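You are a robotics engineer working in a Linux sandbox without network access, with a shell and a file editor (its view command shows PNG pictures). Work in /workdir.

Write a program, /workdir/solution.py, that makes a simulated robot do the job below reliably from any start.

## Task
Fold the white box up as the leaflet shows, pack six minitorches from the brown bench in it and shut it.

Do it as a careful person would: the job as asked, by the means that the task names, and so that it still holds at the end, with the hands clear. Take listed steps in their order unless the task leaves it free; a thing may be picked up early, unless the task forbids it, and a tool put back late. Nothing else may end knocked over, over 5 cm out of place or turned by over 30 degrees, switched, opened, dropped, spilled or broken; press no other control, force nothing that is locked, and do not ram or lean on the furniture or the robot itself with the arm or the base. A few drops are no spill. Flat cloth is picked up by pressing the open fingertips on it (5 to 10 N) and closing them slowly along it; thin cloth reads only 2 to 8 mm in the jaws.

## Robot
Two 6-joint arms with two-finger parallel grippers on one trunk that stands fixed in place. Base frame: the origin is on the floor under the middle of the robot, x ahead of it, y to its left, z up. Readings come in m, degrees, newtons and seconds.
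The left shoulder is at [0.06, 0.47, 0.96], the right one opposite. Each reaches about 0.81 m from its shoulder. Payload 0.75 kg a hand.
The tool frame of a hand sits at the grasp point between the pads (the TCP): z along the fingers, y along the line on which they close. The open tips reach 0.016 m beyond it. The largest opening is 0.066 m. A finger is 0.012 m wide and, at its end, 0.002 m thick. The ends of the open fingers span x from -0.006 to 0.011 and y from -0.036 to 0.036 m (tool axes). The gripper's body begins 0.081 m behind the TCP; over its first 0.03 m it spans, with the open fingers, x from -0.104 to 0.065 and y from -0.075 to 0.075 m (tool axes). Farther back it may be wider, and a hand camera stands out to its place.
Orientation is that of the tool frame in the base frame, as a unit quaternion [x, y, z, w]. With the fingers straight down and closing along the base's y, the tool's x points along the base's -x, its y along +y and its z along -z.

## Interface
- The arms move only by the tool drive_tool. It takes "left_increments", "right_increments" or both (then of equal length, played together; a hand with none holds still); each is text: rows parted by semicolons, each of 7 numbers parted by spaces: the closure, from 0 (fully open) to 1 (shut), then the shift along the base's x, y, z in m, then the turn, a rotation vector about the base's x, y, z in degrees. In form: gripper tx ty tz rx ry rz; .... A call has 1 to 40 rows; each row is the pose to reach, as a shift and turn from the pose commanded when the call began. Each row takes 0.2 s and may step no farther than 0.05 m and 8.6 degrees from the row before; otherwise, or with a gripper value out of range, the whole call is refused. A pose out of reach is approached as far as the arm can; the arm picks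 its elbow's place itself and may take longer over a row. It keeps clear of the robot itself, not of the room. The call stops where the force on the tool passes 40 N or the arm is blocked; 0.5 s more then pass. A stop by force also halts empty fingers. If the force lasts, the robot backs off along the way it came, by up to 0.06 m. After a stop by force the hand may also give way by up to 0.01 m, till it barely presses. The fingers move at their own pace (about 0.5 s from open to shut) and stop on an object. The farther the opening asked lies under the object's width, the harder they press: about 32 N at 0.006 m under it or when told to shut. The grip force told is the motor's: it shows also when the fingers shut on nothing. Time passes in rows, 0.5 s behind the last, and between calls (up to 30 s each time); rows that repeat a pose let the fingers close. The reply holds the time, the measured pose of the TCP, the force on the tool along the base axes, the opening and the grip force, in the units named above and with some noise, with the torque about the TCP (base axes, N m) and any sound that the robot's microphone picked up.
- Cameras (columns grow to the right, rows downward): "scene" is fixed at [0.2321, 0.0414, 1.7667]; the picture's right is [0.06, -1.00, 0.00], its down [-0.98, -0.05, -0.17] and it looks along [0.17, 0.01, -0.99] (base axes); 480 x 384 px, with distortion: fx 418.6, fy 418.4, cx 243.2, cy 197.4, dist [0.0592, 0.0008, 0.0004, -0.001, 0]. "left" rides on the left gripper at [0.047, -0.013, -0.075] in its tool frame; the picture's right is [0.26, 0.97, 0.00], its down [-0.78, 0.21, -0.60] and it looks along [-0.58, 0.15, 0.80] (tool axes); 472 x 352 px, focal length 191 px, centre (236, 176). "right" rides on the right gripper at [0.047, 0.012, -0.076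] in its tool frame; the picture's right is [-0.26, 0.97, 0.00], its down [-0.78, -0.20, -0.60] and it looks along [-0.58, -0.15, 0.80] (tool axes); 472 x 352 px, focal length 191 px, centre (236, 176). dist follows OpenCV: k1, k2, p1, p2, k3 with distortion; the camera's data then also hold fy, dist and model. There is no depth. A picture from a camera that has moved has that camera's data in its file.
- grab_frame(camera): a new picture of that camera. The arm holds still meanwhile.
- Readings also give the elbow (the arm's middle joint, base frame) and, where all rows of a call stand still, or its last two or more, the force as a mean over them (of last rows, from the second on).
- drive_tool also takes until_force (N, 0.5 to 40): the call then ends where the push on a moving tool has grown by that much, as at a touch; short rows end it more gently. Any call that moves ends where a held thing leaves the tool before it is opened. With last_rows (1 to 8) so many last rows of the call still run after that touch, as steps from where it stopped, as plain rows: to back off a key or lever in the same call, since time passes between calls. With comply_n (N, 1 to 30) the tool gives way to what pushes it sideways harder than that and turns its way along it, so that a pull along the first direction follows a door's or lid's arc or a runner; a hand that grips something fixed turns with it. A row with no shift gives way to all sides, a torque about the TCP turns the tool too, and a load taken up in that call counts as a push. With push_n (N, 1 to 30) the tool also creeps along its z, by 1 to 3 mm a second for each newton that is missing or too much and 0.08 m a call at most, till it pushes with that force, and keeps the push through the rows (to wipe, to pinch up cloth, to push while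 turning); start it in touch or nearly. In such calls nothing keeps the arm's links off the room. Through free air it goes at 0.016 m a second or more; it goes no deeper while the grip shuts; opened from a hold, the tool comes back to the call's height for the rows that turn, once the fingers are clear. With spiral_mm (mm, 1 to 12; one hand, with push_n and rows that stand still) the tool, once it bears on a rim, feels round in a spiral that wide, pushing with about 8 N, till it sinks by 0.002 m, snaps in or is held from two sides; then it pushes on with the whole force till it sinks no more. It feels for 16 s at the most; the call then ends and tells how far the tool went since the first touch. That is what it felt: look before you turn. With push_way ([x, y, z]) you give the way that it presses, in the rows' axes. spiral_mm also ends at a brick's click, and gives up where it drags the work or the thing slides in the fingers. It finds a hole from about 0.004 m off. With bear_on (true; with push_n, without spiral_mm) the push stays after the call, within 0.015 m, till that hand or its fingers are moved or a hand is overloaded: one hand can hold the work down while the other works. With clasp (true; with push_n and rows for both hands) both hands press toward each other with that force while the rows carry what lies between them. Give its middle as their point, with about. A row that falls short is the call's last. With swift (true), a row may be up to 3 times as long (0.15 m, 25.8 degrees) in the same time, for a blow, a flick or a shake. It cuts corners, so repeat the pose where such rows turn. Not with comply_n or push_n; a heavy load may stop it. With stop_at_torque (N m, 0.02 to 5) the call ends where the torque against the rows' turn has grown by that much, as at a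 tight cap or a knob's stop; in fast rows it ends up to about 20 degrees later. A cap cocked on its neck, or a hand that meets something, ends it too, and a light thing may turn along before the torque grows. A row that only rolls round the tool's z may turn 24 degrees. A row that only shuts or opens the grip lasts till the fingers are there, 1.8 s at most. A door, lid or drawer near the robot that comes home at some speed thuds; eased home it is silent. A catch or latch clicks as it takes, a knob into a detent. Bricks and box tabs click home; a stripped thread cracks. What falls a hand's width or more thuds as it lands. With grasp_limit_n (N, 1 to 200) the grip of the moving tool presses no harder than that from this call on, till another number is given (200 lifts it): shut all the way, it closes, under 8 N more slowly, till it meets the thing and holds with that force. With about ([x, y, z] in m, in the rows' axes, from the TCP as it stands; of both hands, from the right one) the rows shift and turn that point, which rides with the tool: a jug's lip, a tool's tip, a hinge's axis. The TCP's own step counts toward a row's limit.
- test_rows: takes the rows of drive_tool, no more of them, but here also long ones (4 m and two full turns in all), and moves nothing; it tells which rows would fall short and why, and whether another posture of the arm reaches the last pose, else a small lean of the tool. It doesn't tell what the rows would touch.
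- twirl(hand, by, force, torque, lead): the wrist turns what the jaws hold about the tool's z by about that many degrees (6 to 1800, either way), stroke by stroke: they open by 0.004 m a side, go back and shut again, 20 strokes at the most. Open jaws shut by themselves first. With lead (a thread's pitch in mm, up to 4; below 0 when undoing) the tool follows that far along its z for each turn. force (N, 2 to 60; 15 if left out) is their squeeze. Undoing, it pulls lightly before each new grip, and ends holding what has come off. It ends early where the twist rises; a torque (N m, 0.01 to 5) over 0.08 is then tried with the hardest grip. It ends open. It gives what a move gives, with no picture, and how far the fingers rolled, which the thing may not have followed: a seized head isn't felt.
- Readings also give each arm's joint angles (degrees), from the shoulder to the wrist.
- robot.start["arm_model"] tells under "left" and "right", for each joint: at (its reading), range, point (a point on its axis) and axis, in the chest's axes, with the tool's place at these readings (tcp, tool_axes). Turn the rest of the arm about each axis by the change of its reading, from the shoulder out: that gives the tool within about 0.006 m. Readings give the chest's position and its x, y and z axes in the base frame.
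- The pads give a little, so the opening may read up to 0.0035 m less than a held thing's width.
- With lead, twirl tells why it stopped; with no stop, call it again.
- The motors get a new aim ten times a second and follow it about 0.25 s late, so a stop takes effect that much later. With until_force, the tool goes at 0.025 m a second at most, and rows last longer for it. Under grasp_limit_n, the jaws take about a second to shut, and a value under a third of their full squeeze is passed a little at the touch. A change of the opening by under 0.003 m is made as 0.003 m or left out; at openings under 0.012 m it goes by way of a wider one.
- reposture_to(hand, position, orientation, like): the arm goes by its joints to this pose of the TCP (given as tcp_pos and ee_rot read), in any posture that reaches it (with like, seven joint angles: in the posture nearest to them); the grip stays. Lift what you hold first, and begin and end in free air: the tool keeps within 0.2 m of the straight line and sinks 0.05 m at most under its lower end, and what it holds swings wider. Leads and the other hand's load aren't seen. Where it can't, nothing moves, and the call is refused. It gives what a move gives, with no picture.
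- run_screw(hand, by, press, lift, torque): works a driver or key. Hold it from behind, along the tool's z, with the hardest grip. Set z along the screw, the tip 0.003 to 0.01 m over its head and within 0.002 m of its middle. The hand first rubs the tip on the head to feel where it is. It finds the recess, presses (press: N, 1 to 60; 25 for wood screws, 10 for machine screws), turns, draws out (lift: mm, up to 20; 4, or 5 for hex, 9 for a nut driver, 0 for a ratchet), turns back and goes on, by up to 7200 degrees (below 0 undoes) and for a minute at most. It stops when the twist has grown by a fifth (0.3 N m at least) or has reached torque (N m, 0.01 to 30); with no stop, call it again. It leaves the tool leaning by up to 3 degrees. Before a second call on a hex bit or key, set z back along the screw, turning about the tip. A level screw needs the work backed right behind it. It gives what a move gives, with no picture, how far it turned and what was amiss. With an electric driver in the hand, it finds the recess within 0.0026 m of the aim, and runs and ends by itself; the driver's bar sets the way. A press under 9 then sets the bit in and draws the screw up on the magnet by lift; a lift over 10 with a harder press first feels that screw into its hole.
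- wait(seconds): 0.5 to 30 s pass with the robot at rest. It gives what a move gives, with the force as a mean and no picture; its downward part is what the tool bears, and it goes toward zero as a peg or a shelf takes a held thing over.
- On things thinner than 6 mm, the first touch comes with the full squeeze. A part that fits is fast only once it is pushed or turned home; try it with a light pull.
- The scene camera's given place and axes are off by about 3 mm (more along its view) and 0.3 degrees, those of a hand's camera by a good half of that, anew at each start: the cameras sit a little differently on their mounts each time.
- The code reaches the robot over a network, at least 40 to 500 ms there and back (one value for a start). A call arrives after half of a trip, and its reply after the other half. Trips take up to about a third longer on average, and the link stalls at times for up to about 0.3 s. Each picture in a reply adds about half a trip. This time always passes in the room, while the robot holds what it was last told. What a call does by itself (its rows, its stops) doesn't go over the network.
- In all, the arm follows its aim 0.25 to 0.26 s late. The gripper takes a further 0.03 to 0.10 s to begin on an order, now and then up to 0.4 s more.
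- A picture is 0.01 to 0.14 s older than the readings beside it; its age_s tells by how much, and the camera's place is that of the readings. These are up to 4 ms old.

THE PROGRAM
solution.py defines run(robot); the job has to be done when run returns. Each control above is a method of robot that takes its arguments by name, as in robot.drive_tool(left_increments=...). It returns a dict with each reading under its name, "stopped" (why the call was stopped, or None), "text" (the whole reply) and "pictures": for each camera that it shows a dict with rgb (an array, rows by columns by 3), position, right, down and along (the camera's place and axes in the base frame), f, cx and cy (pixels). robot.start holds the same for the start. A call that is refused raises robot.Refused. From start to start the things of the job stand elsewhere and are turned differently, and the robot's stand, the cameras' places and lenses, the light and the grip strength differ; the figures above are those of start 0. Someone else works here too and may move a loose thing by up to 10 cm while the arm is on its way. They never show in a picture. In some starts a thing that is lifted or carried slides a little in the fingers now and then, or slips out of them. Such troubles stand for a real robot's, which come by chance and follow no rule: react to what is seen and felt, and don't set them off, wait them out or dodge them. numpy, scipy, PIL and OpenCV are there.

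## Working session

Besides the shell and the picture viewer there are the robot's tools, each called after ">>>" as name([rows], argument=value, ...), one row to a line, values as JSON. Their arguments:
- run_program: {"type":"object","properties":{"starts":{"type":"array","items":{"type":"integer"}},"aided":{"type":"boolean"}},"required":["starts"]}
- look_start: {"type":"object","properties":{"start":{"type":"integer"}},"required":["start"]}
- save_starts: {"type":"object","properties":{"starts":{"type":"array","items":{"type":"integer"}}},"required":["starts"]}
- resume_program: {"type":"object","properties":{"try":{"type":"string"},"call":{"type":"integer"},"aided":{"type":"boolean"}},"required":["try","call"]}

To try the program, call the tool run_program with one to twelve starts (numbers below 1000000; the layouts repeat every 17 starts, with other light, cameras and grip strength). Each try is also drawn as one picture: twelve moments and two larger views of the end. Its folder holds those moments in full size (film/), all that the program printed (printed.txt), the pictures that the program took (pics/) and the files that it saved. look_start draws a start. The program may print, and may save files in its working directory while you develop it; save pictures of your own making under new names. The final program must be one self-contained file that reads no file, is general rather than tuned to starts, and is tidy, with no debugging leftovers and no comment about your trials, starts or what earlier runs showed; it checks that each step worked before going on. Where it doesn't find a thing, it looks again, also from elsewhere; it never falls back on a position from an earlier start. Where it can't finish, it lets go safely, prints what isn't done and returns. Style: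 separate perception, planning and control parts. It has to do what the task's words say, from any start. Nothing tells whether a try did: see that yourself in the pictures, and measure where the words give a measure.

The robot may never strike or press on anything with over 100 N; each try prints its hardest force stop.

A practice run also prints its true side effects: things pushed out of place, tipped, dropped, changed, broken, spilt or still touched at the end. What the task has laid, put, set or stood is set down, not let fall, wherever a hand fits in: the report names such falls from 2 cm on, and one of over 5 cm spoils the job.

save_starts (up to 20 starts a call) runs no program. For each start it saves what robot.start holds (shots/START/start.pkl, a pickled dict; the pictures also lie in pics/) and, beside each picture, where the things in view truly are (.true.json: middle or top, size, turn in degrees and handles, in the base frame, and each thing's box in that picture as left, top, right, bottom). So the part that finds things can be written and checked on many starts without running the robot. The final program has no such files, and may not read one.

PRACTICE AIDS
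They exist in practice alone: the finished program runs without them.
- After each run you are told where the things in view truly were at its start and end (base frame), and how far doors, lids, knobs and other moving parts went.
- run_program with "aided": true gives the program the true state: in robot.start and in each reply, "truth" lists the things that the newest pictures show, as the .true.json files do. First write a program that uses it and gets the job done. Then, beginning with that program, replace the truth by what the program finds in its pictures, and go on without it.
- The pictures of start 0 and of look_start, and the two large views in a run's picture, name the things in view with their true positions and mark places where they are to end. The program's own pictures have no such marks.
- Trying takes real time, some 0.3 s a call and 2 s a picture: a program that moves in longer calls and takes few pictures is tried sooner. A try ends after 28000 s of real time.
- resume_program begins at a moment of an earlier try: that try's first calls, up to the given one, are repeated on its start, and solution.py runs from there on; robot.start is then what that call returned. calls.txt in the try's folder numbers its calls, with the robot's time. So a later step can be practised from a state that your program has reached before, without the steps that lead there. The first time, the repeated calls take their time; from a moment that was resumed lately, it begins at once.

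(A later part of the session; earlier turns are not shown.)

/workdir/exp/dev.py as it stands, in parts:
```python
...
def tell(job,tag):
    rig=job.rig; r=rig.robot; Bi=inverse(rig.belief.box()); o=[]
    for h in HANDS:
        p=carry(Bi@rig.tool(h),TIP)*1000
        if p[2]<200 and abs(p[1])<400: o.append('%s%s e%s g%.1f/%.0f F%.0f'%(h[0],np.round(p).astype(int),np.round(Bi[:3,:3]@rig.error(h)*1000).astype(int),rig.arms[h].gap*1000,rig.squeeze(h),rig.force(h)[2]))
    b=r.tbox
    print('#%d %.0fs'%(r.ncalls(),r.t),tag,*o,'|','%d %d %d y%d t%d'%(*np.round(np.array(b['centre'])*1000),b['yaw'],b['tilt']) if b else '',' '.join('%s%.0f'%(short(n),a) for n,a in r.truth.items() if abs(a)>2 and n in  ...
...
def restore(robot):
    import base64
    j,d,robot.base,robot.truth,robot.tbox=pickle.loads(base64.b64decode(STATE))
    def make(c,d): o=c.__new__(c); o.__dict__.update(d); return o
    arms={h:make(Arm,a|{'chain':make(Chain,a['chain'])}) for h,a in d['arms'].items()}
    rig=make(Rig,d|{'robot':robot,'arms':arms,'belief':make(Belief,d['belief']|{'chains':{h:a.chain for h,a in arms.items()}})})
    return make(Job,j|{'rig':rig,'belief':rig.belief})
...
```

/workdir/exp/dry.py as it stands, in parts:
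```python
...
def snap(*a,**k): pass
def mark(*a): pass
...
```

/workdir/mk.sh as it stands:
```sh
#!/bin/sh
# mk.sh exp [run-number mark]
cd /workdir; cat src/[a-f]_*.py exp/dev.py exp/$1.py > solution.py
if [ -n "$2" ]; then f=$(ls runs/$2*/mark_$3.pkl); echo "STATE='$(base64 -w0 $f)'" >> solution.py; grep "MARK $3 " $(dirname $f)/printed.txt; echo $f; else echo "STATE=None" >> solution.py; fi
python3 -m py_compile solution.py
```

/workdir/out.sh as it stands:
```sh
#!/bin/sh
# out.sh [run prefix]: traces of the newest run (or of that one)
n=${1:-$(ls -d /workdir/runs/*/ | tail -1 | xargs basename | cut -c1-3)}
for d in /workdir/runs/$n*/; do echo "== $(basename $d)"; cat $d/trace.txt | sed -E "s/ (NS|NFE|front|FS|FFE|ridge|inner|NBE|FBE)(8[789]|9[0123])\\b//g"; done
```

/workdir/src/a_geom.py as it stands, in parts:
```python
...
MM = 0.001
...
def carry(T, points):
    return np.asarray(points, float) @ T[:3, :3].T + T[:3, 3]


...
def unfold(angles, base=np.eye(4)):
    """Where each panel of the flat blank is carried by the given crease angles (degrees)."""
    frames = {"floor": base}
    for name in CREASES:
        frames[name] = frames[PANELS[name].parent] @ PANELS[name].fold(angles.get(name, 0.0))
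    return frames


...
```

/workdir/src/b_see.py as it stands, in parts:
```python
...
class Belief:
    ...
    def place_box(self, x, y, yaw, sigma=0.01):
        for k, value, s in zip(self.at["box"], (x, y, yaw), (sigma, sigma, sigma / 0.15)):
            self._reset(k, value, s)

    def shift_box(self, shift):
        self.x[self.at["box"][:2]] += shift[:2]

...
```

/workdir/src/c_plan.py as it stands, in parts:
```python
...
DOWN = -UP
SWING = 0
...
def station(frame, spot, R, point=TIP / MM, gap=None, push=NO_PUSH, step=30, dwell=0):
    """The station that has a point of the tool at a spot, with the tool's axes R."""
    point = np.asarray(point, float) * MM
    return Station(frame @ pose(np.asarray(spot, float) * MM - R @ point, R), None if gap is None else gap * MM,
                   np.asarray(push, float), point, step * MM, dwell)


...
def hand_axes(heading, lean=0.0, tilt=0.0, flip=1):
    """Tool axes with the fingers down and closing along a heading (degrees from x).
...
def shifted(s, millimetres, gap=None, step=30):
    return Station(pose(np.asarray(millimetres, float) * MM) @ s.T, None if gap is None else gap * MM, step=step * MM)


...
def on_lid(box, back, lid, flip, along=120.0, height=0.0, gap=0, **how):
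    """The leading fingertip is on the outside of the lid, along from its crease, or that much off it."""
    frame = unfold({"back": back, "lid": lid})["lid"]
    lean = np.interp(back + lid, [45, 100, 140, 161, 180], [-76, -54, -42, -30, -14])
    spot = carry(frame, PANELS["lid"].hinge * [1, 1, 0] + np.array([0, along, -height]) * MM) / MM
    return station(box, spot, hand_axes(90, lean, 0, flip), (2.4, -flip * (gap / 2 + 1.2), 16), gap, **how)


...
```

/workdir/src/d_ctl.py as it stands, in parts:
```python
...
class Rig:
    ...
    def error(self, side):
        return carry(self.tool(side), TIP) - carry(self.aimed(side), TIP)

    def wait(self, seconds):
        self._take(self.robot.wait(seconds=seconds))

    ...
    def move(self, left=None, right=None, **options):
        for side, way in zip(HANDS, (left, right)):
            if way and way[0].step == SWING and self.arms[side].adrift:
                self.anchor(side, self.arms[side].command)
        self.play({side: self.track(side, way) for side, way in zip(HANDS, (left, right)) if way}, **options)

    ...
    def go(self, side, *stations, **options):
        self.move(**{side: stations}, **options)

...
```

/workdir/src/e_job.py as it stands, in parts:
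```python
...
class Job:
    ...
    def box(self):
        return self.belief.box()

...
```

```bash
cd /workdir && cat src/e_job.py
```

```text
# ======================================================================================
# The job
# ======================================================================================

PARK = {side: pose([0.26, 0.52 * sign, 1.05], axes(DOWN, [0, 1, 0])) for side, sign in zip(HANDS, (1, -1))}
WORK_X = 0.385
SET = 67.0
EARS = {"front": (126, 114, 140, 78), "back": (130, 123, 165, 89)}
LEVERS = {"near side": (48.1, (-30, 0, 30, 55)), "far side": (48.1, (0, 30, 55)), "ridge": (54.3, (-20, 0)),
          "flap": (38.0, (0,)), "near wing": (39.7, (205, 230)), "far wing": (39.7, (205, 230))}


class Job:
    def __init__(self, robot):
        self.rig = Rig(robot)
        self.belief = self.rig.belief

    def box(self):
        return self.belief.box()

    def obstacles(self, side, but=()):
        other = HANDS[1 - HANDS.index(side)]
        arm = self.rig.arms[other]
        return np.concatenate([rim_points(self.belief.frames(), but),
                               body_points(arm_bodies(arm.chain, arm.q, self.rig.tool(other), arm.gap)[:7])])

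    def plan_lever(self, name):
        width, places = LEVERS[name]
        levers = [Lever(name, width, *option) for option in itertools.product(places, (0, -12, 12, -24, 24), (1, -1))]
        return choose(self.belief, "left", levers, lambda lever: lever.extremes(self.box()), self.obstacles("left"),
                      lambda lever: abs(lever.tilt) / 30)

    def stroke(self, lever, rest):
        """Pinch a panel's edge and lean with it; gives False, with the pinch kept, where the edge slides up by itself."""
        rig, flat, span = self.rig, rest < 8, lever.span(rest)
        rig.go("left", lever.at_edge(self.box(), rest, 5, 14), lever.at_edge(self.box(), rest, 5, 4, step=5))
        rig.settle("left")
        if flat:
            rig.go("left", lever.at_edge(self.box(), rest, 5, 0, 3, step=3), lever.at_edge(self.box(), rest, -3.5, 0, 3, step=3))
            self.belief.shift_box(-3.5 * MM * (self.box() @ lever.local)[:3, 0])
        box, lean = self.box(), lever.level() if flat else 1
        rig.go("left", lever.at(box, lean, span + 5 * (not flat), 20, step=3), lever.at(box, lean, span - 2, 20, gap=span - 11, dwell=3),
               grasp_limit_n=9)
        self.tell("pinched")
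        if rest > 22 and rig.squeeze("left") < 5:
            return False
        press = 20 + np.clip(0.8 * (22 - rig.force("left")[2]), -3, 10)
        gap = rig.arms["left"].gap / MM
        leans = np.r_[lean, lean + 1.5, np.linspace(lean + 4, lever.STROKE, 9)]
        way = [lever.at(box, degrees, gap - 0.3 * k, press, inset=lever.INSET - (span - 2 - gap).clip(0, 5), gap=max(span - 14.3 - 3.3 * k, 5))
               for k, degrees in enumerate(leans)]
        way[-1].dwell = 20
        rig.go("left", *way, unbroken=True)
        self.tell("stroke")
        gap = max(rig.arms["left"].gap / MM + 4, 30)
        rig.go("left", lever.at(box, 24, gap, 8), lever.at(box, 24, gap, height=5), lever.at(box, 20, 66, height=8),
               lever.at(box, 0, 66, height=45))
        self.belief.loosen_box(4 * MM)
        return True

    def crease(self, name):
        """Fold a flat panel up and past upright, so that it stays up; ends holding it."""
        rig, belief = self.rig, self.belief
        for tried in range(9):
            lever = self.plan_lever(name)
            rig.go("left", raised(lever.at_edge(self.box(), 0, 5, 75).T, 0, 66, SWING))
            if tried:
                belief.expect(name, 20, 25)
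            self.look("left", guesses=[{name: a} for a in ((0, 20, 40, 60) if tried else (0,))])
            rest = max(belief.angle(name), 0)
            if self.stroke(lever, rest):
                continue
            box = self.box()
            rig.go("left", lever.at(box, 0, lever.span(rest) - 13, 12), lever.at(box, 0, 8, 9, inset=2),
                   lever.at(box, 0, 3, 5, inset=1.5, gap=0, dwell=3), grasp_limit_n=20)
            self.tell("closed")
            if 1.2 * MM < rig.arms["left"].gap < 7 * MM:
                rig.go("left", lever.at(box, 34, 3, 4, 0.5, 2, gap=0, dwell=20))
                self.tell("overbent")
                belief.expect(name, SET, 4)
                return lever
            self.let_go(lever)
        raise Trouble("the %s does not come up" % name)

    def let_go(self, lever):
        box = self.box()
        self.rig.go("left", lever.at(box, 0, 3, 0, 0.5, 1.5, gap=0), lever.at(box, 0, 12, 0, 3, 2), lever.at(box, 0, 34, 0, 6, 2),
                    lever.at(box, 0, 40, 0, 25, 4), lever.at(box, 0, 40, 0, 80, 4))
        self.belief.loosen_box(3 * MM)
        self.tell("let go")

    def carry_box(self, lever, x, y, yaw=0.0):
        """With a wall in the jaws, set the box down elsewhere."""
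        start, goal = self.box(), pose([x, y, BENCH], turn(UP, yaw))
        self.rig.go("left", lever.at(start, 0, 3, 0, 0.5, 1.5, gap=0), lever.at(start, 0, 3, 0, 3, 1.5, gap=0),
                    lever.at(goal, 0, 3, 0, 3, 1.5, gap=0, step=15), lever.at(goal, 0, 3, 0, 0.5, 1.5, gap=0, dwell=1))
        self.belief.place_box(x, y, np.radians(yaw), 5 * MM)

    def fold_sides(self, y):
        for name in ("near side", "far side"):
            lever = self.crease(name)
            self.carry_box(lever, WORK_X, y)
            self.let_go(lever)

    def hold_down(self, spot, R, force):
        """Stations that press shut fingers on the card."""
        drop = -((np.vstack([finger_corners(0, sign) for sign in (1, -1)]) - TIP) @ R.T)[:, 2].min() / MM
        return [station(self.box(), (*spot, TOP + drop + height), R, gap=0, push=DOWN * press, step=step)
                for height, press, step in ((60, 0, SWING), (12, 0, 30), (0, 0, 5), (0, force, 5))]

    def ear_way(self, name, flip):
        """Stations that take an ear by its top, turn it in past square and leave it."""
        box, (sx, sy) = self.box(), np.sign(PANELS[name].outline[0])
        height, along, most, rest = EARS[name.split()[1]]

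        def at(degrees, **how):
            frame = unfold({PANELS[name].parent: 90, name: degrees}, box)[name]
            return pinching(frame, (sx * height, sy * along), (-sx, 0), flip, **how)

        out, up = sx * box[:3, 0], UP
        return ([shifted(at(0), 12 * out + 60 * up, 56, SWING), shifted(at(0), 12 * out), at(0, gap=14), at(0, gap=0, dwell=2)],
                [at(degrees) for degrees in range(20, most, 20)] + [at(most, dwell=12)],
                [*[at(degrees) for degrees in range(most - 20, rest + 10, -20)], at(rest + 4), shifted(at(rest + 2), 2 * out, 26),
                 shifted(at(rest + 2), 6 * out + 60 * up)])

    def fold_ears(self):
        rig = self.rig
        for side, across in (("far", -60), ("near", 65)):
            ears = {side + end: max((self.ear_way(side + end, flip) for flip in (1, -1)),
                                    key=lambda way: room_along(self.belief.chains["left"], way[0] + way[1]))
                    for end in (" back ear", " front ear")}
            swept = body_points([body for _, bend, _ in ears.values() for s in bend for body in hand_bodies(s.T, 0)])
            holds = [self.hold_down((across, -172), hand_axes(0, *option), 12)
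                     for option in itertools.product((-12, 0, 12), (28, 35), (1, -1))]
            rig.go("right", *choose(self.belief, "right", holds, lambda way: way[2:3], swept))
            self.tell("held")
            for name, (take, bend, leave) in ears.items():
                rig.go("left", *take, grasp_limit_n=20)
                self.tell("took " + name)
                rig.go("left", *bend)
                self.tell("bent")
                rig.go("left", *leave)
                self.tell("free")
                self.belief.expect(name, EARS[name.split()[1]][-1], 4)
            rig.move(left=[raised(rig.aimed("left"), 60)], right=[raised(rig.aimed("right"), 0), raised(rig.aimed("right"), 60)])

    def follow_grip(self, side, box, held):
        """The box is where the hand has taken it; it was at box when the hand was at held."""
        T = self.rig.tool(side) @ inverse(held) @ box
        yaw = np.arctan2(T[1, 0] - T[0, 1], T[0, 0] + T[1, 1])
        spot = carry(self.rig.tool(side), TIP) - _about_z(yaw) @ carry(inverse(box) @ held, TIP)
        self.belief.place_box(spot[0], spot[1], yaw, 3 * MM)

    def sweep(self, roller, box):
        return ([roller.over(box, front, 18, lean, 0, 2) for front, lean in ((50, 54), (64, 50), (78, 45), (91, 40))]
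                + [roller.over(box, 91, curl, lean, 52, 3) for curl, lean in ((30, 34), (45, 28), (60, 23), (75, 18), (90, 14))])

    def raise_front(self, x, y):
        rig, start, goal = self.rig, self.box(), pose([x, y, BENCH])

        def grip(box, flip, **how):
            return wall_grip(box, "far side", 35, flip, **how)

        flip = choose(self.belief, "left", (1, -1), lambda flip: [grip(start, flip), grip(goal, flip)], self.obstacles("left"),
                      lambda flip: 0.5 * grip(goal, flip).T[1, 0])
        rollers = [Roller(*option) for option in itertools.product((-10, 5, 20), (-8, -16, -24), (1, -1))]
        walls = rim_points(unfold({"near side": 90, "far side": 90, "front": 90, "ridge": 90, "inner": 90}, goal))
        roller = choose(self.belief, "right", rollers,
                        lambda roller: [roller.under(start, 0, 0, 22), roller.fork(goal, 6, 44, -92, 4), roller.fork(goal, 6, 9, lean=4)],
                        np.vstack([walls, body_points(hand_bodies(grip(goal, flip).T, 0))]), lambda roller: abs(roller.tilt) / 60)
        print(roller.__dict__)
        out = 12 * start[:3, 0]
        rig.move(left=[shifted(grip(start, flip), out + 70 * UP, 56, SWING), shifted(grip(start, flip), out), grip(start, flip, gap=14),
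                       grip(start, flip, gap=0, dwell=2)],
                 right=[roller.under(start, 0, 0, 22, (0, -25, 50), step=SWING)], grasp_limit_n=30)
        self.tell("gripped")
        rig.move(left=[grip(tipped(start, 22), flip, step=12)], right=[roller.under(start, 0, 0, 22, (0, -25, -5))])
        self.tell("lifted")
        rig.go("right", roller.under(start, 0, 0, 22, (0, 0, -5), step=8), roller.under(start, 7, 6, 22, force=1, step=8))
        self.tell("under")
        steps = ((start, 16, 10, 15), (start, 26, 13, 8), (start, 36, 15, 1), (goal, 36, 15, 1))
        rig.duet([grip(tipped(box, tip), flip, step=12, push=-1.5 * box[:3, 1]) for box, _, _, tip in steps],
                 [roller.under(box, front, curl, tip, force=2, step=12) for box, front, curl, tip in steps])
        self.tell("dragged")
        rig.go("left", grip(goal, flip, push=[0, -2, 0]), grip(goal, flip, push=[0, -2, -14]))
        self.follow_grip("left", goal, grip(goal, flip).T)
        self.tell("raised")
        self.roller = roller.__dict__
        mark(self, "raised")

    def roll_front(self):
        """Roll the inner wall over the ears and down inside; a rocking finger lets the ears spring home."""
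        rig, roller, box = self.rig, Roller(**self.roller), self.box()
        rig.go("right", *self.sweep(roller, box))
        self.tell("swept")
        for _ in range(4):
            rig.go("right", *[roller.over(box, 91, curl, 12, 50, force, dwell=1) for curl, force in ((100, 4), (85, 2)) * 8])
            self.tell("dithered")
            rig.go("right", roller.fork(box, 36, 46, -94, 8, 3), roller.fork(box, 24, 43, -93, 6, 4, dwell=3))
            self.tell("astride")
            if rig.error("right")[2] < 9 * MM:
                break
        else:
            raise Trouble("the inner wall is jammed on an ear")
        rig.go("right", roller.fork(box, 14, 42, -92, 4, 3), roller.fork(box, 6, 42, -91, 4, 2, dwell=2))
        self.tell("down")
        rig.go("right", *[roller.fork(box, 6, gap, -88.5, 5, dwell=1) for gap in (32, 22, 14)], roller.pinch(box, 6, 6, dwell=3),
               grasp_limit_n=200)
        self.tell("pinched")
        for _ in range(4):
            rig.go("right", roller.pinch(box, 6, 0, 12, dwell=1), roller.pinch(box, 6), roller.pinch(box, 6, gap=15, dwell=1),
                   roller.pinch(box, 22, 3, gap=15))
            heard = rig.reply["text"]
            rig.go("right", roller.pinch(box, 22, 3, dwell=4), roller.pinch(box, 18, 0, 22, dwell=1), roller.pinch(box, 8, -3, 22),
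                   grasp_limit_n=14)
            self.tell("slid")
            if "click" in heard + rig.reply["text"]:
                break
        else:
            raise Trouble("the tabs of the inner wall do not click")
        rig.go("right", roller.pinch(box, 6))
        self.belief.shift_box(box[:3, 1] * np.clip(rig.error("right") @ box[:3, 1], -4 * MM, 4 * MM))
        self.release("right", 30, 70)
        for name in ("front", "ridge", "inner", "near side", "far side", "near front ear", "far front ear"):
            self.belief.expect(name, 89.7, 0.01)
        self.press_ridge()

    def press_ridge(self):
        rig, box = self.rig, self.box()

        def way(option):
            return [station(box, (0, -82.5, height), hand_axes(0, *option), gap=0, push=DOWN * press, step=step, dwell=dwell)
                    for height, press, step, dwell in ((80, 0, SWING, 0), (62, 0, 8, 0), (53, 22, 4, 10), (53, 0, 4, 0), (80, 0, 30, 0))]

        stations = way(choose(self.belief, "right", list(itertools.product((8, 16, 24, 32), (0,), (1, -1))), way, self.obstacles("right"),
                              lambda option: option[0] / 30))
        rig.go("right", *stations[:2])
        rig.settle("right")
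        rig.go("right", *stations[2:])
        self.tell("pressed")

    def release(self, side, gap=30, away=80):
        """Ease off, open and draw the hand back along its fingers."""
        here = Station(self.rig.aimed(side))
        self.rig.go(side, here, drawn_back(here, 0, gap), drawn_back(here, away))

    def hold_front(self):
        """Take the rolled wall with the right hand; gives the stations of that grip, by the box's pose."""
        rig, box = self.rig, self.box()
        option = choose(self.belief, "right", list(itertools.product((-10, -40), (-10, -20, -30), (1, -1))),
                        lambda option: [front_grip(box, *option)], self.obstacles("right"), lambda option: -option[1] / 60 - option[0] / 100)
        grip = front_grip(box, *option)
        rig.go("right", drawn_back(grip, 65, 34, SWING), drawn_back(grip, 0, 34, 12), front_grip(box, *option, gap=0, dwell=2), grasp_limit_n=200)
        self.tell("front held")
        return lambda box, **how: front_grip(box, *option, **how)

    def raise_lid(self, front):
        rig, box = self.rig, self.box()

        def way(option):
            def at(*angles, **how):
                return under_flap(box, *option, *angles, **how)
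            return [at(0, along=348, height=130, step=SWING), at(0, along=348, height=12), at(0, height=12, step=10),
                    *[at(back) for back in (12, 25, 40, 55, 70, 85)], at(91, 12), at(91, 25, dwell=12), at(85, 12), at(70, 8), at(52, 8)]

        stations = way(choose(self.belief, "left", list(itertools.product((0,), (0, -12, 12), (1, -1))), way, self.obstacles("left"),
                              lambda option: abs(option[1]) / 30))
        rig.move(left=stations[:1], right=[front(tipped(box, 14, "front"), push=2 * DOWN, step=10)])
        self.tell("tipped")
        rig.go("left", *stations[1:3])
        self.tell("under")
        rig.move(left=stations[3:4], right=[front(box, push=2 * DOWN, step=10), front(box, push=8 * DOWN)])
        self.tell("level")
        rig.go("left", *stations[4:-3])
        self.tell("up")
        rig.go("left", *stations[-3:], drawn_back(stations[-1], 70))
        self.tell("left")
        self.belief.expect("back", 53, 8)
        self.belief.expect("lid", 12, 8)
        for name in ("near back ear", "far back ear"):
            self.belief.expect(name, 91, 0.01)

    def bend(self, name, grip, options, cost, most):
        """Take a wing or the flap by its edge and overbend it; grip(option, degrees) gives the stations."""
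        rig = self.rig

        def way(option):
            return [drawn_back(grip(option, 0), 45, 60, SWING), drawn_back(grip(option, 0), 20), grip(option, 0, step=15), grip(option, 0, gap=14),
                    grip(option, 0, gap=0, dwell=2), *[grip(option, degrees) for degrees in range(20, most, 20)], grip(option, most, dwell=15),
                    *[grip(option, share * most) for share in (0.85, 0.7, 0.55)]]

        option = choose(self.belief, "left", options, way, self.obstacles("left", ("flap",)), cost)
        stations = way(option)
        print(option)
        rig.go("left", *stations[:2])
        rig.settle("left")
        rig.go("left", *stations[2:5], grasp_limit_n=200)
        self.tell("took " + name)
        rig.go("left", *stations[5:-3])
        self.tell("bent")
        rig.go("left", *stations[-3:])
        self.release("left", 24, 60)
        self.tell("free")
        self.belief.expect(name, 0.55 * most, 3)

    def drag(self, front, x, y, yaw):
        """With the front wall in the right hand, slide the box elsewhere."""
        start, goal = self.box(), lying(x, y, np.radians(yaw))
        self.rig.go("right", front(start), front(goal, step=15), front(goal, push=8 * DOWN))
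        self.belief.place_box(x, y, np.radians(yaw), 5 * MM)

    def fold_lid_flaps(self, front):
        x, y = self.box()[:2, 3]
        for name, yaw in (("far wing", 3), ("near wing", -11)):
            self.drag(front, x, y, yaw)
            self.look("scene")
            box, rest = self.box(), self.belief.angles()
            self.bend(name, lambda option, degrees, **how: wing_grip(box, name, {**rest, name: degrees}, *option, **how),
                      list(itertools.product((24, 29), (1, -1))), lambda option: abs(option[0] - 29) / 20, 163)
            self.belief.expect("flap", -8, 8)
        self.drag(front, x, y, 0)
        self.look("scene")
        box, rest = self.box(), self.belief.angles()

        def grip(option, degrees, **how):
            lean = {name: np.interp(degrees, [70, 130], [rest[name], end]) for name, end in (("back", 35), ("lid", 0))}
            return flap_grip(box, 0, {**lean, "flap": degrees + rest["flap"] * (degrees == 0)}, *option, **how)

        self.bend("flap", grip, list(itertools.product((0, 10, 20), (1, -1))), lambda option: option[0] / 40, 125)

    def over(self, side, s, gap=None):
        """A station high over another, drawn in a little toward the shoulder."""
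        inward = unit((self.belief.chains[side].shoulder - s.T[:3, 3]) * [1, 1, 0])
        return shifted(s, 95 * UP + 25 * inward, gap, SWING)

    def park(self, *sides):
        self.rig.move(**{side: [Station(PARK[side], OPEN_GAP, step=SWING)] for side in sides})

    def torches(self):
        view = self.rig.picture("scene")
        return find_torches(view, self.belief.camera(view, self.rig.q()))

    def transfer(self, side, torch, plan):
        """Lay a torch on its target; gives whether it got there."""
        rig, (hold, lean, target, last_lean) = self.rig, plan
        hover = torch_grip(torch, *hold, lean, HOVER)
        rig.go(side, self.over(side, hover, 66), hover)
        view = rig.picture(side)
        near = [T for T, whole in find_torches(view, self.belief.camera(view, rig.q()))
                if whole and np.linalg.norm(T[:2, 3] - torch[:2, 3]) < 0.025 and abs(T[:3, 0] @ torch[:3, 0]) > cos(15)]
        if not near:
            print("! not seen", [(np.round(T[:2, 3] * 1000), w) for T, w in find_torches(view, self.belief.camera(view, rig.q()))])
            rig.go(side, self.over(side, hover))
            return False
        print("seen off", (near[0] - torch)[:2, 3] * 1000, np.round(near[0][:2, 3] * 1000), plan[0], lean, last_lean)
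        torch = min((near[0], near[0] @ HALF_TURN), key=lambda T: angle_between(T, torch))
        rig.go(side, torch_grip(torch, *hold, lean, 24, gap=44))
        rig.settle(side, within=1.5 * MM)
        rig.go(side, torch_grip(torch, *hold, lean, step=10), torch_grip(torch, *hold, lean, gap=0, dwell=1), grasp_limit_n=200)
        self.tell("gripped")
        if not 0.024 < rig.arms[side].gap < 0.034:
            rig.go(side, torch_grip(torch, *hold, lean, gap=44), hover, self.over(side, hover))
            return False
        height = 58 if max(T[2, 3] for T in (torch, target)) > BENCH + MM else 27
        rig.go(side, torch_grip(torch, *hold, lean, height, step=15), torch_grip(target, *hold, last_lean, height, step=25), unbroken=True)
        self.tell("carried")
        held = not rig.lost_hold and rig.arms[side].gap > 0.015
        if held:
            rig.settle(side, within=1.5 * MM)
            rig.go(side, torch_grip(target, *hold, last_lean, 8, step=15), torch_grip(target, *hold, last_lean, -1, step=4, dwell=1),
                   torch_grip(target, *hold, last_lean, -1, gap=37, dwell=2))
            self.tell("laid")
            rig.go(side, torch_grip(target, *hold, last_lean, HOVER, step=15), self.over(side, torch_grip(target, *hold, last_lean, HOVER)))
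        else:
            rig.go(side, self.over(side, Station(rig.aimed(side))))
        return held

    def pack_one(self, torch, place, points):
        """Take a torch to a place in the box, by way of the bench's middle if no one hand reaches both."""
        both = [place, place @ HALF_TURN]
        for side in HANDS:
            plan = plan_transfer(self.belief, side, torch, both, points)
            if plan:
                self.transfer(side, torch, plan)
                self.park(side)
                return True
        for spot in relay_spots(torch, points)[:12]:
            first = plan_transfer(self.belief, "right", torch, [spot, spot @ HALF_TURN], points)
            second = first and plan_transfer(self.belief, "left", spot, both, points)
            if second:
                relayed = self.transfer("right", torch, first)
                self.park("right")
                if relayed:
                    self.transfer("left", spot, second)
                    self.park("left")
                return True
        return False

    def pack(self):
        for _ in range(16):
            self.look("scene")
            box, torches = self.box(), [T for T, whole in self.torches()]
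            inside = [(np.abs(carry(inverse(box), T[:3, 3])[:2]) < [0.1, 0.085]).all() for T in torches]
            print("torches", [tuple(np.round([*carry(inverse(box), T[:3, 3])[:2] * 1000, (np.degrees(heading(inverse(box) @ T)) + 90) % 180 - 90]).astype(int).tolist()) for T in torches])
            if sum(inside) >= 6:
                return
            packed = [T for T, within in zip(torches, inside) if within]
            loose = sorted((T for T, within in zip(torches, inside) if not within), key=lambda T: np.linalg.norm(T[:2, 3] - [0.3, 0.1]))
            free = [box @ place for place in PLACES if all(np.linalg.norm((T - box @ place)[:2, 3]) > 0.02 for T in packed)]
            for k, torch in enumerate(loose):
                points = np.vstack([rim_points(self.belief.frames()), torch_points(packed + loose[:k] + loose[k + 1:])])
                if self.pack_one(torch, free[0], points):
                    break
            else:
                raise Trouble("no hand reaches the torches that are left")
        raise Trouble("the torches are not all in the box")

    def shut(self):
        rig, box, rest = self.rig, self.box(), self.belief.angles()
        path = [(62, 18), (76, 29), (82, 40), (82, 50), (82, 60), (80, 72), (76, 86), (76, 92), (82, 92), (90, 90)]

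        def way(flip):
            return [on_lid(box, rest["back"], rest["lid"], flip, height=30)] + [on_lid(box, *angles, flip, step=10) for angles in path]

        flip = choose(self.belief, "left", (1, -1), way, self.obstacles("left", CREASES))
        stations = way(flip)
        print(flip)
        rig.go("left", shifted(stations[0], [0, 30, 40], 0, SWING), stations[0])
        for s, angles in zip(stations[1:], path):
            rig.go("left", s)
            self.tell(str(angles))
        rig.go("left", on_lid(box, 90, 90, flip, push=6 * DOWN, dwell=5))
        self.tell("pressed")
        rig.go("left", on_lid(box, 90, 90, flip), on_lid(box, 90, 90, flip, height=30, step=5))
        self.tell("off")
```

```bash
cd /workdir && ./out.sh 055; ls runs/055_start0 runs/055_start0/film runs/055_start0/pics; cat exp/dry.py exp/off.py; cat shots/0/pics/000_scene.true.json | head -c 3000
```

```text
== 055_start0
#275 792s horn l[  2 238  85] e[2 1 0] g0.0/25 F4 r[ -1 -84  35] e[-1 -2 -4] g20.2/1 F6 | 331 115 741 y-1 t0 NW89 flap69 lid7 FW90
#276 799s up l[ 2 73 63] e[ 2 -2  4] g66.1/0 F7 r[ -1 -84  34] e[-1 -2 -5] g20.4/2 F4 | 332 114 741 y-1 t0 back90 ridge86 flap68 lid45
#277 804s out l[ 2 74 62] e[ 2 -2  3] g66.1/0 F6 r[   1 -123   78] e[1 0 1] g0.0/25 F-6 | 332 114 741 y-1 t0 back90 ridge86 flap68 lid45
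MARK up 277
#278 806s low l[ 4 67 56] e[4 2 3] g54.9/0 F-2 r[  -1 -104   77] e[-1  0  1] g0.0/25 F2 | 333 109 741 y0 t0 back90 ridge86 flap68 lid62
#281 810s pushed l[ 5 66 58] e[5 1 5] g54.6/0 F-1 r[  2 -71  71] e[ 2 -4 -3] g0.0/25 F2 | 334 107 741 y0 t0 back90 ridge86 flap97 lid58
TROUBLE the left hand cannot reach [0.3 0.2 0.8]
runs/055_start0:
calls.txt
film
film.png
log.pkl
mark_up.pkl
pics
printed.txt
solution.py
trace.txt

runs/055_start0/film:
00_782s.png
01_782s.png
02_782s.png
03_783s.png
04_783s.png
05_783s.png
06_783s.png
07_783s.png
08_783s.png
09_810s.png
10_810s.png
11_810s.png

runs/055_start0/pics:
328_scene.json
328_scene.png
335_right.json
335_right.png
# dry run of the current solution.py from its STATE with an ideal robot
import sys,builtins
exec(open('/workdir/solution.py').read())
class Dry:
    Refused=type('Refused',(Exception,),{})
    def __init__(s): s.start={}; s.n=0
def dry_play(self,tracks,**o):
    n=max(len(r) for r in tracks.values()); dry_play.rows+=n+3; self.reply["text"]="click"
    for side,rows in tracks.items():
        a=self.arms[side]; last=a.chain.tool(a.goal)
        for q,g,p,pt in rows:
            T=a.chain.tool(q)
            if np.linalg.norm(T[:3,3]-last[:3,3])>0.047 or angle_between(T,last)>8.3 or np.abs(q-a.goal).max()>0.5: builtins.print('BIG STEP',side,np.degrees(q-a.goal))
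            last=T; a.q=a.goal=q; a.asked_gap=g; a.gap=max(g,0.0023); a.push=p
        builtins.print('  ',side,len(rows),'rows to',np.round(carry(self.tool(side),TIP)*1000),'q',np.degrees(a.q).round())
    worst=9
    for k in range(n):
        qs={h:(tracks[h][min(k,len(tracks[h])-1)][:2] if h in tracks else (self.arms[h].q,self.arms[h].gap)) for h in HANDS}
        b={h:arm_bodies(self.arms[h].chain,q,self.belief.tool(h,q),g) for h,(q,g) in qs.items()}
        worst=min(worst,clearance(b['left'][2:7],body_points(b['right'][:7])),clearance(b['right'][2:7],body_points(b['left'][:7])))
    if worst<0.012: builtins.print('   CLEARANCE %.0f'%(worst*1000))
dry_play.rows=0
Rig.play=dry_play; Rig.error=lambda s,h: np.zeros(3); Rig.anchor=lambda s,side,T: s.arms[side].restart(T); Rig.wait=lambda s,t:None
Job.tell=lambda j,t: builtins.print(t); Job.look=lambda j,*a,**k: 1.0
def snap(*a,**k): pass
def mark(*a): pass
print=builtins.print
class R: pass
main(R()); print('time %.0f s'%(dry_play.rows*0.2))
# offline helper: load(run, mark) gives a job with no robot
import pickle,glob,base64,subprocess
src=''.join(open(f).read() for f in sorted(glob.glob('/workdir/src/[a-f]_*.py')))+open('/workdir/exp/dev.py').read()
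exec(src)
print=builtins.print
def load(run,name):
    global STATE
    STATE=base64.b64encode(open(glob.glob('/workdir/runs/%s*/mark_%s.pkl'%(run,name))[0],'rb').read())
    class R: pass
    return restore(R())
def audit(job,side,way,points=None):
    for s in way:
        q=job.belief.chains[side].joints(s.T)
        print(np.round(carry(s.T,TIP)*1000),'q',None if q is None else np.degrees(q).round(),'room %.2f'%joint_room(q),'' if points is None else 'clear %.0f'%(1000*clearance(hand_bodies(s.T,0)[2:],points)))
def put(job,side,s):
    a=job.rig.arms[side]; a.q=a.goal=job.belief.joints(side,s.T)
    if s.gap is not None: a.gap=a.asked_gap=s.gap
{"time_s": 0.0, "things": [{"name": "white box", "centre": [0.453, 0.084, 0.741], "size": [0.203, 0.173, 0.003], "yaw": 4.0, "tilt": 0, "foot_top_z": [0.74, 0.743], "box": [197, 140, 267, 220]}, {"name": "minitorch", "centre": [0.413, -0.22, 0.749], "size": [0.074, 0.03, 0.019], "yaw": 10.0, "tilt": 0, "foot_top_z": [0.74, 0.759], "box": [345, 187, 362, 218]}, {"name": "white box inside", "top": [0.453, 0.086, 0.743], "size": [0.176, 0.136], "yaw": 4.0}, {"name": "minitorch", "centre": [0.619, -0.194, 0.749], "size": [0.074, 0.03, 0.019], "yaw": 16.0, "tilt": 0, "foot_top_z": [0.74, 0.759], "box": [335, 106, 354, 137]}, {"name": "minitorch", "centre": [0.356, -0.164, 0.749], "size": [0.074, 0.03, 0.019], "yaw": -7.0, "tilt": 0, "foot_top_z": [0.74, 0.759], "box": [323, 208, 339, 240]}, {"name": "minitorch", "centre": [0.314, -0.24, 0.749], "size": [0.074, 0.03, 0.019], "yaw": 4.0, "tilt": 0, "foot_top_z": [0.74, 0.759], "box": [354, 227, 369, 259]}, {"name": "minitorch", "centre": [0.605, -0.136, 0.749], "size": [0.074, 0.03, 0.019], "yaw": -3.0, "tilt": 0, "foot_top_z": [0.74, 0.759], "box": [315, 110, 329, 141]}, {"name": "minitorch",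 "centre": [0.457, -0.165, 0.749], "size": [0.074, 0.03, 0.019], "yaw": -4.0, "tilt": 0, "foot_top_z": [0.74, 0.759], "box": [325, 168, 340, 199]}, {"name": "white box left side", "centre": [0.328, 0.075, 0.741], "moves": "turns", "axis": [-0.08, 1.0, 0.0], "pivot": [0.352, 0.076, 0.741], "now": 0.0, "shut_open": [90.0, 0.0], "box": [197, 219, 267, 240]}, {"name": "white box left back ear", "centre": [0.32, 0.184, 0.741], "handles": [[0.328, 0.206, 0.741]], "moves": "turns", "axis": [1.0, 0.08, 0.0], "pivot": [0.321, 0.157, 0.741], "now": 0.0, "shut_open": [90.0, 0.0], "box": [192, 222, 198, 239]}, {"name": "white box left front ear", "centre": [0.336, -0.038, 0.741], "handles": [[0.348, -0.06, 0.741]], "moves": "turns", "axis": [-1.0, -0.08, 0.0], "pivot": [0.334, -0.008, 0.741], "now": -0.0, "shut_open": [90.0, 0.0], "box": [266, 220, 291, 238]}, {"name": "white box back wall", "centre": [0.445, 0.194, 0.741], "moves": "turns", "axis": [1.0, 0.08, 0.0], "pivot": [0.447, 0.17, 0.741], "now": -0.0, "shut_open": [90.0, 0.0], "box": [178, 141, 197, 188]}, {"name": "white box front wall", "centre": [0.462, -0.026, 0.741], "moves": "turns", "axis": [-1.0, -0.08, 0.0], "pivot": [0.46, -0.002, 0.741], "now": -0.0, "shut_open": [90.0, 0.0], "box": [265, 139, 287, 220]}, {"name": "white box left lid wing", "centre": [0.321, 0.294, 0.741], "handles": [[0.307, 0.304, 0.741]], "moves": "turns", "axis": [-0.08, 1.0, 0.0], "pivot": [0.34, 0.292, 0.741], "now": 0.0, "shut_open": [90.0, 0.0], "box": [113, 220, 135, 228]}, {"name": "white box wall top", "centre": [0.464, -0.054, 0.741], "moves": "turns", "axis": [-1.0, -0.08, 0.0], "pivot": [0.463, -0.05, 0.741], "now": -0.0, "shut_open": [90.0, 0.0], "box": [284, 141, 289, 218]}, {"name": "white box inner wall", "centre": [0.466, -0.081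, 0.741], "handles": [[0.467, -0.096, 0.741]
```

View /workdir/runs/055_start0/film.png

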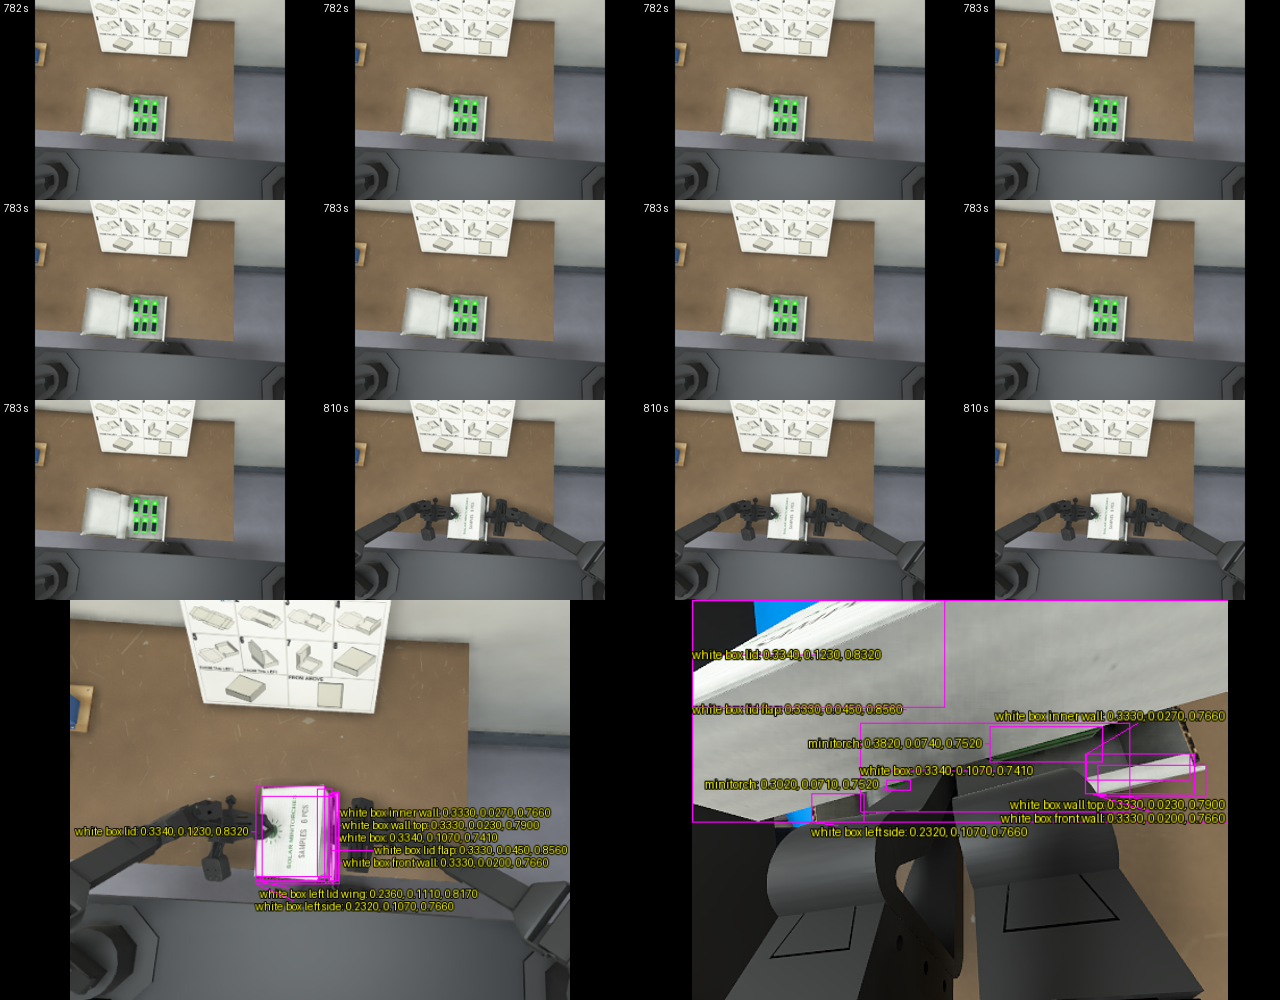

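```bash
cd /workdir && cat > exp/e27.py <<'EOF'
def horn(box,flip,reach=8.0,lift=0.0,lean=38,across=0,**how):
    """inner pad on the rim's inner edge"""
    R=hand_axes(90,lean,0,flip); gap=how.setdefault('gap',21)
    return station(box,(across,-78.5,51+lift),R,(2.4,flip*gap/2,16-reach),**how)
def behind(box,flip,slack,z,lean,gap,**how):
    return station(box,(0,87.85+slack,z),hand_axes(90,-lean,0,flip),(2.4,flip*gap/2,16),gap,**how)
def corner(box,flip,lid,lean,gap,a=20,height=0,**how):
    spot=carry(unfold({'back':90,'lid':lid})['lid'],np.array([0,298-a,-height])*MM)/MM
    return station(box,spot,hand_axes(90,lean,0,flip),(2.4,flip*gap/2,16),gap,**how)
def vee(box,flip,lid,flap,a,b,**how):
    F=unfold({'back':90,'lid':lid,'flap':flap})
    _,dy,dz=(carry(F['lid'],np.array([0,298-a,0])*MM)-carry(F['flap'],np.array([0,298+b,0])*MM))/MM
    return corner(box,flip,lid,np.degrees(np.arctan2(dz,dy)),np.hypot(dy,dz),a,**how)
def main(robot):
    job=restore(robot); rig=job.rig; B=job.belief
    B.place_box(0.331,0.118,np.radians(-1),0.001); box=job.box(); L=1; Y=box[:3,1]
    s0=on_lid(box,35,7,L,height=30); f=1
    rig.move([shifted(s0, [0, 30, 40], 0, SWING), s0],[horn(box,f,-60,30,gap=40,step=SWING),horn(box,f,-15,8,gap=40)])
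    rig.go('right',horn(box,f,8,6,gap=40,step=8),horn(box,f,8,0,gap=20,push=4*DOWN,step=4,dwell=2)); job.tell('horn')
    B.shift_box(Y*np.clip(rig.error('right')@Y,-4*MM,4*MM)); box=job.box()
    rig.go("left",*[on_lid(box,*a,L,along=d,step=12) for a,d in [((68, 11),120), ((88, 15),110), ((90, 30),80),((90,45),54)]],behind(box,L,12,42,42,66)); job.tell('up')
    rig.go("right",horn(box,f,8,0,gap=30),horn(box,f,-45,5,gap=30,step=12),horn(box,f,-70,50,gap=64)); job.tell('out')
    rig.go('left',behind(box,L,4,40,40,64,step=4,push=2*DOWN,dwell=2)); job.tell('behind'); mark(job,'up')
    rig.go('right',shifted(corner(box,f,45,30,64),[0,-45,35]),corner(box,f,45,30,64,step=15),*[corner(box,f,*a,64,step=8) for a in ((55,26),(65,22),(73,19))]); job.tell('low')
    snap(rig,'right')
    rig.go('right',vee(box,f,73,69,20,22,step=5),vee(box,f,74,90,20,22,step=4,push=1.5*Y),vee(box,f,75,112,20,21,step=4,push=3*Y,dwell=2)); job.tell('pushed')
    rig.go('right',vee(box,f,80,112,20,17,step=4,push=3*Y+DOWN,dwell=2)); job.tell('in')
    rig.go('right',corner(box,f,80,20,28,step=4,push=DOWN),corner(box,f,81,12,52,step=4,push=DOWN,dwell=1)); job.tell('freed'); mark(job,'in')
    for a,p in ((90,0),(90,6),(90,14)):
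        rig.go("right",corner(box,f,a,12,52,a=14,step=3,push=p*DOWN,dwell=3)); job.tell(str(a))
    mark(job,'shut')
    rig.go("left",behind(box,L,30,70,40,66)); job.tell('left off')
    rig.go("right",corner(box,f,90,12,52,a=14),corner(box,f,90,12,52,a=14,height=40,step=3),shifted(corner(box,f,90,30,66),[0,-60,60])); job.tell('off'); snap(rig,'right')
    rig.wait(10); snap(rig,'right'); job.tell('later')
EOF
./mk.sh e27 051 packed && python3 exp/dry.py
```

```text
MARK packed 273
runs/051_start0/mark_packed.pkl
   left 18 rows to [335. 354. 825.] q [-18.  36. 129.  68.  82. -79.]
   right 21 rows to [329.  15. 799.] q [53. 35. 97. 56. 26.  7.]
   right 8 rows to [330.  37. 779.] q [54. 40. 92. 55. 25.  9.]
horn
   left 31 rows to [332. 193. 804.] q [ 25.  20. 129.  77.  40. -45.]
up
   right 9 rows to [328. -29. 876.] q [ 49.  21. 104.  47.  33.  15.]
out
   left 4 rows to [332. 185. 801.] q [ 28.  20. 128.  75.  38. -41.]
behind
   right 18 rows to [330.  38. 822.] q [58. 41. 73. 13. 50. 53.]
low
   right 9 rows to [330.  57. 819.] q [55. 38. 90. 59. 27.  8.]
pushed
   right 5 rows to [330.  55. 808.] q [55. 39. 89. 51. 27. 15.]
in
   right 9 rows to [330.  38. 808.] q [60. 46. 65.  7. 59. 58.]
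freed
   right 11 rows to [329.  30. 785.] q [59. 46. 69.  7. 55. 57.]
90
   right 4 rows to [329.  30. 785.] q [59. 46. 69.  7. 55. 57.]
90
   right 5 rows to [329.  30. 785.] q [59. 46. 69.  7. 55. 57.]
90
   left 2 rows to [333. 211. 831.] q [ 23.  14. 130.  66.  42. -35.]
left off
   right 19 rows to [330. -27. 834.] q [ 51.  27. 100.  34.  34.  27.]
off
later
time 39 s
```

>>> resume_program(try="051_start0", call=273, aided=true)

```text
start 0: the program ran to its end; ended at 835 s after 18 calls; force stops 0; side effects: none; picture: runs/056_start0/film.png
truly, at the start (base frame, m): white box middle [0.453, 0.084, 0.741], turned 4.0 degrees; minitorch middle [0.413, -0.22, 0.749], turned 10.0 degrees; white box inside top [0.453, 0.086, 0.743], turned 4.0 degrees; minitorch middle [0.619, -0.194, 0.749], turned 16.0 degrees; minitorch middle [0.356, -0.164, 0.749], turned -7.0 degrees; minitorch middle [0.314, -0.24, 0.749], turned 4.0 degrees; minitorch middle [0.605, -0.136, 0.749], turned -3.0 degrees; minitorch middle [0.457, -0.165, 0.749], turned -4.0 degrees; white box left side middle [0.328, 0.075, 0.741], turned to 0.0 degrees (shut 90.0, open 0.0); white box left back ear middle [0.32, 0.184, 0.741], turned to 0.0 degrees (shut 90.0, open 0.0); white box left front ear middle [0.336, -0.038, 0.741], turned to -0.0 degrees (shut 90.0, open 0.0); white box back wall middle [0.445, 0.194, 0.741], turned to -0.0 degrees (shut 90.0, open 0.0); white box front wall middle [0.462, -0.026, 0.741], turned to -0.0 degrees (shut 90.0, open 0.0); white box left lid wing middle [0.321, 0.294, 0.741], turned to 0.0 degrees (shut 90.0, open 0.0); white box wall top middle [0.464, -0.054, 0.741], turned to -0.0 degrees (shut 90.0, open 0.0);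 white box inner wall middle [0.466, -0.081, 0.741], turned to -0.0 degrees (shut 90.0, open 0.0)
truly, at the end (base frame, m): white box middle [0.331, 0.115, 0.741], turned -3.0 degrees; minitorch middle [0.388, 0.169, 0.752], turned -2.0 degrees; white box inside top [0.331, 0.117, 0.743], turned -3.0 degrees; minitorch middle [0.298, 0.164, 0.752], turned -3.0 degrees; minitorch middle [0.381, 0.124, 0.752], turned -2.0 degrees; white box back wall middle [0.335, 0.202, 0.766], turned to 87.4 degrees (shut 90.0, open 0.0); white box wall top middle [0.327, 0.031, 0.79], turned to 87.8 degrees (shut 90.0, open 0.0); white box front wall middle [0.327, 0.028, 0.766], turned to 89.4 degrees (shut 90.0, open 0.0); white box lid middle [0.331, 0.122, 0.788], turned to 93.6 degrees (shut 90.0, open 0.0); white box right back ear middle [0.409, 0.195, 0.766], turned to 89.4 degrees (shut 90.0, open 0.0); white box inner wall middle [0.327, 0.035, 0.766], turned to 91.3 degrees (shut 90.0, open 0.0); white box left back ear middle [0.26, 0.202, 0.766], turned to 89.4 degrees (shut 90.0, open 0.0); white box lid flap middle [0.327, 0.04, 0.767], turned to 86.0 degrees (shut 90.0, open 0.0); white box left lid wing middle [0.234, 0.124, 0.769], turned to 88.5 degrees (shut 90.0, open 0.0); white box right side middle [0.432, 0.11, 0.766], turned to 89.5 degrees (shut 90.0, open 0.0); white box left side middle [0.229, 0.12, 0.766], turned to 89.6 degrees (shut 90.0, open 0.0)
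truly, parts that move: white box left side turns from 90 (shut) to 0 (open) degrees: 0 at the start, 0 to 89.6 on the way, 89.6 at the end; white box left back ear turns from 90 (shut) to 0 (open) degrees: 0 at the start, 0 to 92.6 on the way, 89.4 at the end; white box left front ear turns from 90 (shut) to 0 (open) degrees: -0 at the start, -0 to -0 on the way, -0 at the end; white box back wall turns from 90 (shut) to 0 (open) degrees: -0 at the start, -0 to 90.5 on the way, 87.4 at the end; white box front wall turns from 90 (shut) to 0 (open) degrees: -0 at the start, -0 to 89.4 on the way, 89.4 at the end; white box left lid wing turns from 90 (shut) to 0 (open) degrees: 0 at the start, 0 to 88.6 on the way, 88.5 at the end; white box wall top turns from 90 (shut) to 0 (open) degrees: -0 at the start, -0 to 87.9 on the way, 87.8 at the end; white box inner wall turns from 90 (shut) to 0 (open) degrees: -0 at the start, -0 to 92.6 on the way, 91.3 at the end
MARK up 278
MARK in 283
MARK shut 286
```

```bash
cd /workdir && ./out.sh 056; cat runs/056_start0/trace.txt | tail -5
```

```text
== 056_start0
#275 790s horn l[  1 236  86] e[1 0 1] g0.0/23 F4 r[ -3 -85  35] e[-3 -3 -3] g20.2/2 F5 | 331 114 741 y-1 t0 NW89 flap69 lid7 FW90
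#276 797s up l[ 2 74 67] e[ 2 -2  3] g66.1/0 F6 r[ -3 -82  34] e[-3 -3 -4] g18.5/27 F5 | 333 114 743 y-2 t1 back90 flap68 lid44
#277 799s out l[ 2 74 67] e[ 2 -1  2] g66.1/0 F4 r[   0 -146  136] e[0 1 0] g64.1/0 F-4 | 333 111 741 y-2 t0 back90 NW88 flap68 lid42 FW90
#278 801s behind l[ 2 70 60] e[2 2 0] g66.1/0 F5 r[  -1 -146  136] e[-1  1  0] g64.1/0 F-5 | 333 109 741 y-1 t0 back90 NW88 flap68 lid50 FW90
MARK up 278
#279 805s low l[ 1 68 59] e[ 1  1 -1] g65.8/0 F2 r[  1 -80  85] e[1 0 2] g64.4/1 F2 | 333 109 741 y-1 t0 back90 flap68 lid72
#281 808s pushed l[ 1 68 59] e[ 1  1 -1] g66.1/1 F2 r[ -1 -60  83] e[-1  1  3] g25.5/1 F-4 | 331 115 741 y-3 t0 back86 flap105 lid80
#282 809s in l[ 1 69 59] e[ 1  1 -1] g66.1/0 F2 r[  0 -63  68] e[0 0 0] g23.0/3 F4 | 331 115 741 y-3 t0 back87 flap100 lid84
#283 812s freed l[ 1 69 59] e[ 1  1 -1] g65.8/0 F1 r[  0 -81  68] e[ 0 -1  0] g52.4/0 F2 | 331 115 741 y-3 t0 back87 flap91 lid85
MARK in 283
#284 815s 90 l[ 1 68 59] e[ 1  1 -1] g65.8/0 F2 r[ -1 -86  48] e[-1  2  3] g52.4/0 F4 | 331 115 741 y-3 t0 back88 flap87 lid92
#285 816s 90 l[ 1 68 59] e[ 1  1 -1] g65.8/0 F1 r[ -2 -90  42] e[-2 -2 -4] g52.9/1 F6 | 331 115 741 y-3 t0 back90 flap87 lid93
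#286 818s 90 l[ 1 68 59] e[ 1  1 -1] g65.8/0 F2 r[ -2 -90  41] e[-2 -2 -4] g53.2/2 F14 | 331 115 741 y-3 t0 back90 flap88 lid93
MARK shut 286
#287 819s left off l[ 1 92 92] e[1 0 1] g65.8/0 F-5 r[ -2 -90  41] e[-2 -2 -4] g53.2/3 F14 | 331 115 741 y-3 t0 back90 flap88 lid92
#288 824s off l[ 0 93 92] e[0 0 1] g65.8/0 F-6 r[   2 -146   94] e[ 1 -1  0] g52.4/0 F-3 | 331 115 741 y-3 t0 back87 flap86 lid94
#291 834s later l[ 0 93 93] e[0 1 2] g65.8/0 F-4 r[   1 -147   95] e[ 0 -2  0] g52.4/0 F-3 | 331 115 741 y-3 t0 back87 flap86 lid94
#286 818s 90 l[ 1 68 59] e[ 1  1 -1] g65.8/0 F2 r[ -2 -90  41] e[-2 -2 -4] g53.2/2 F14 | 331 115 741 y-3 t0 NBE92 back90 front89 ridge88 inner91 flap88 lid93 FBE90
MARK shut 286
#287 819s left off l[ 1 92 92] e[1 0 1] g65.8/0 F-5 r[ -2 -90  41] e[-2 -2 -4] g53.2/3 F14 | 331 115 741 y-3 t0 NBE93 back90 front89 ridge88 inner91 flap88 lid92 FBE90
#288 824s off l[ 0 93 92] e[0 0 1] g65.8/0 F-6 r[   2 -146   94] e[ 1 -1  0] g52.4/0 F-3 | 331 115 741 y-3 t0 NBE89 back87 front89 ridge88 inner91 flap86 lid94 FBE89
#291 834s later l[ 0 93 93] e[0 1 2] g65.8/0 F-4 r[   1 -147   95] e[ 0 -2  0] g52.4/0 F-3 | 331 115 741 y-3 t0 NBE89 back87 front89 ridge88 inner91 flap86 lid94 FBE89
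```

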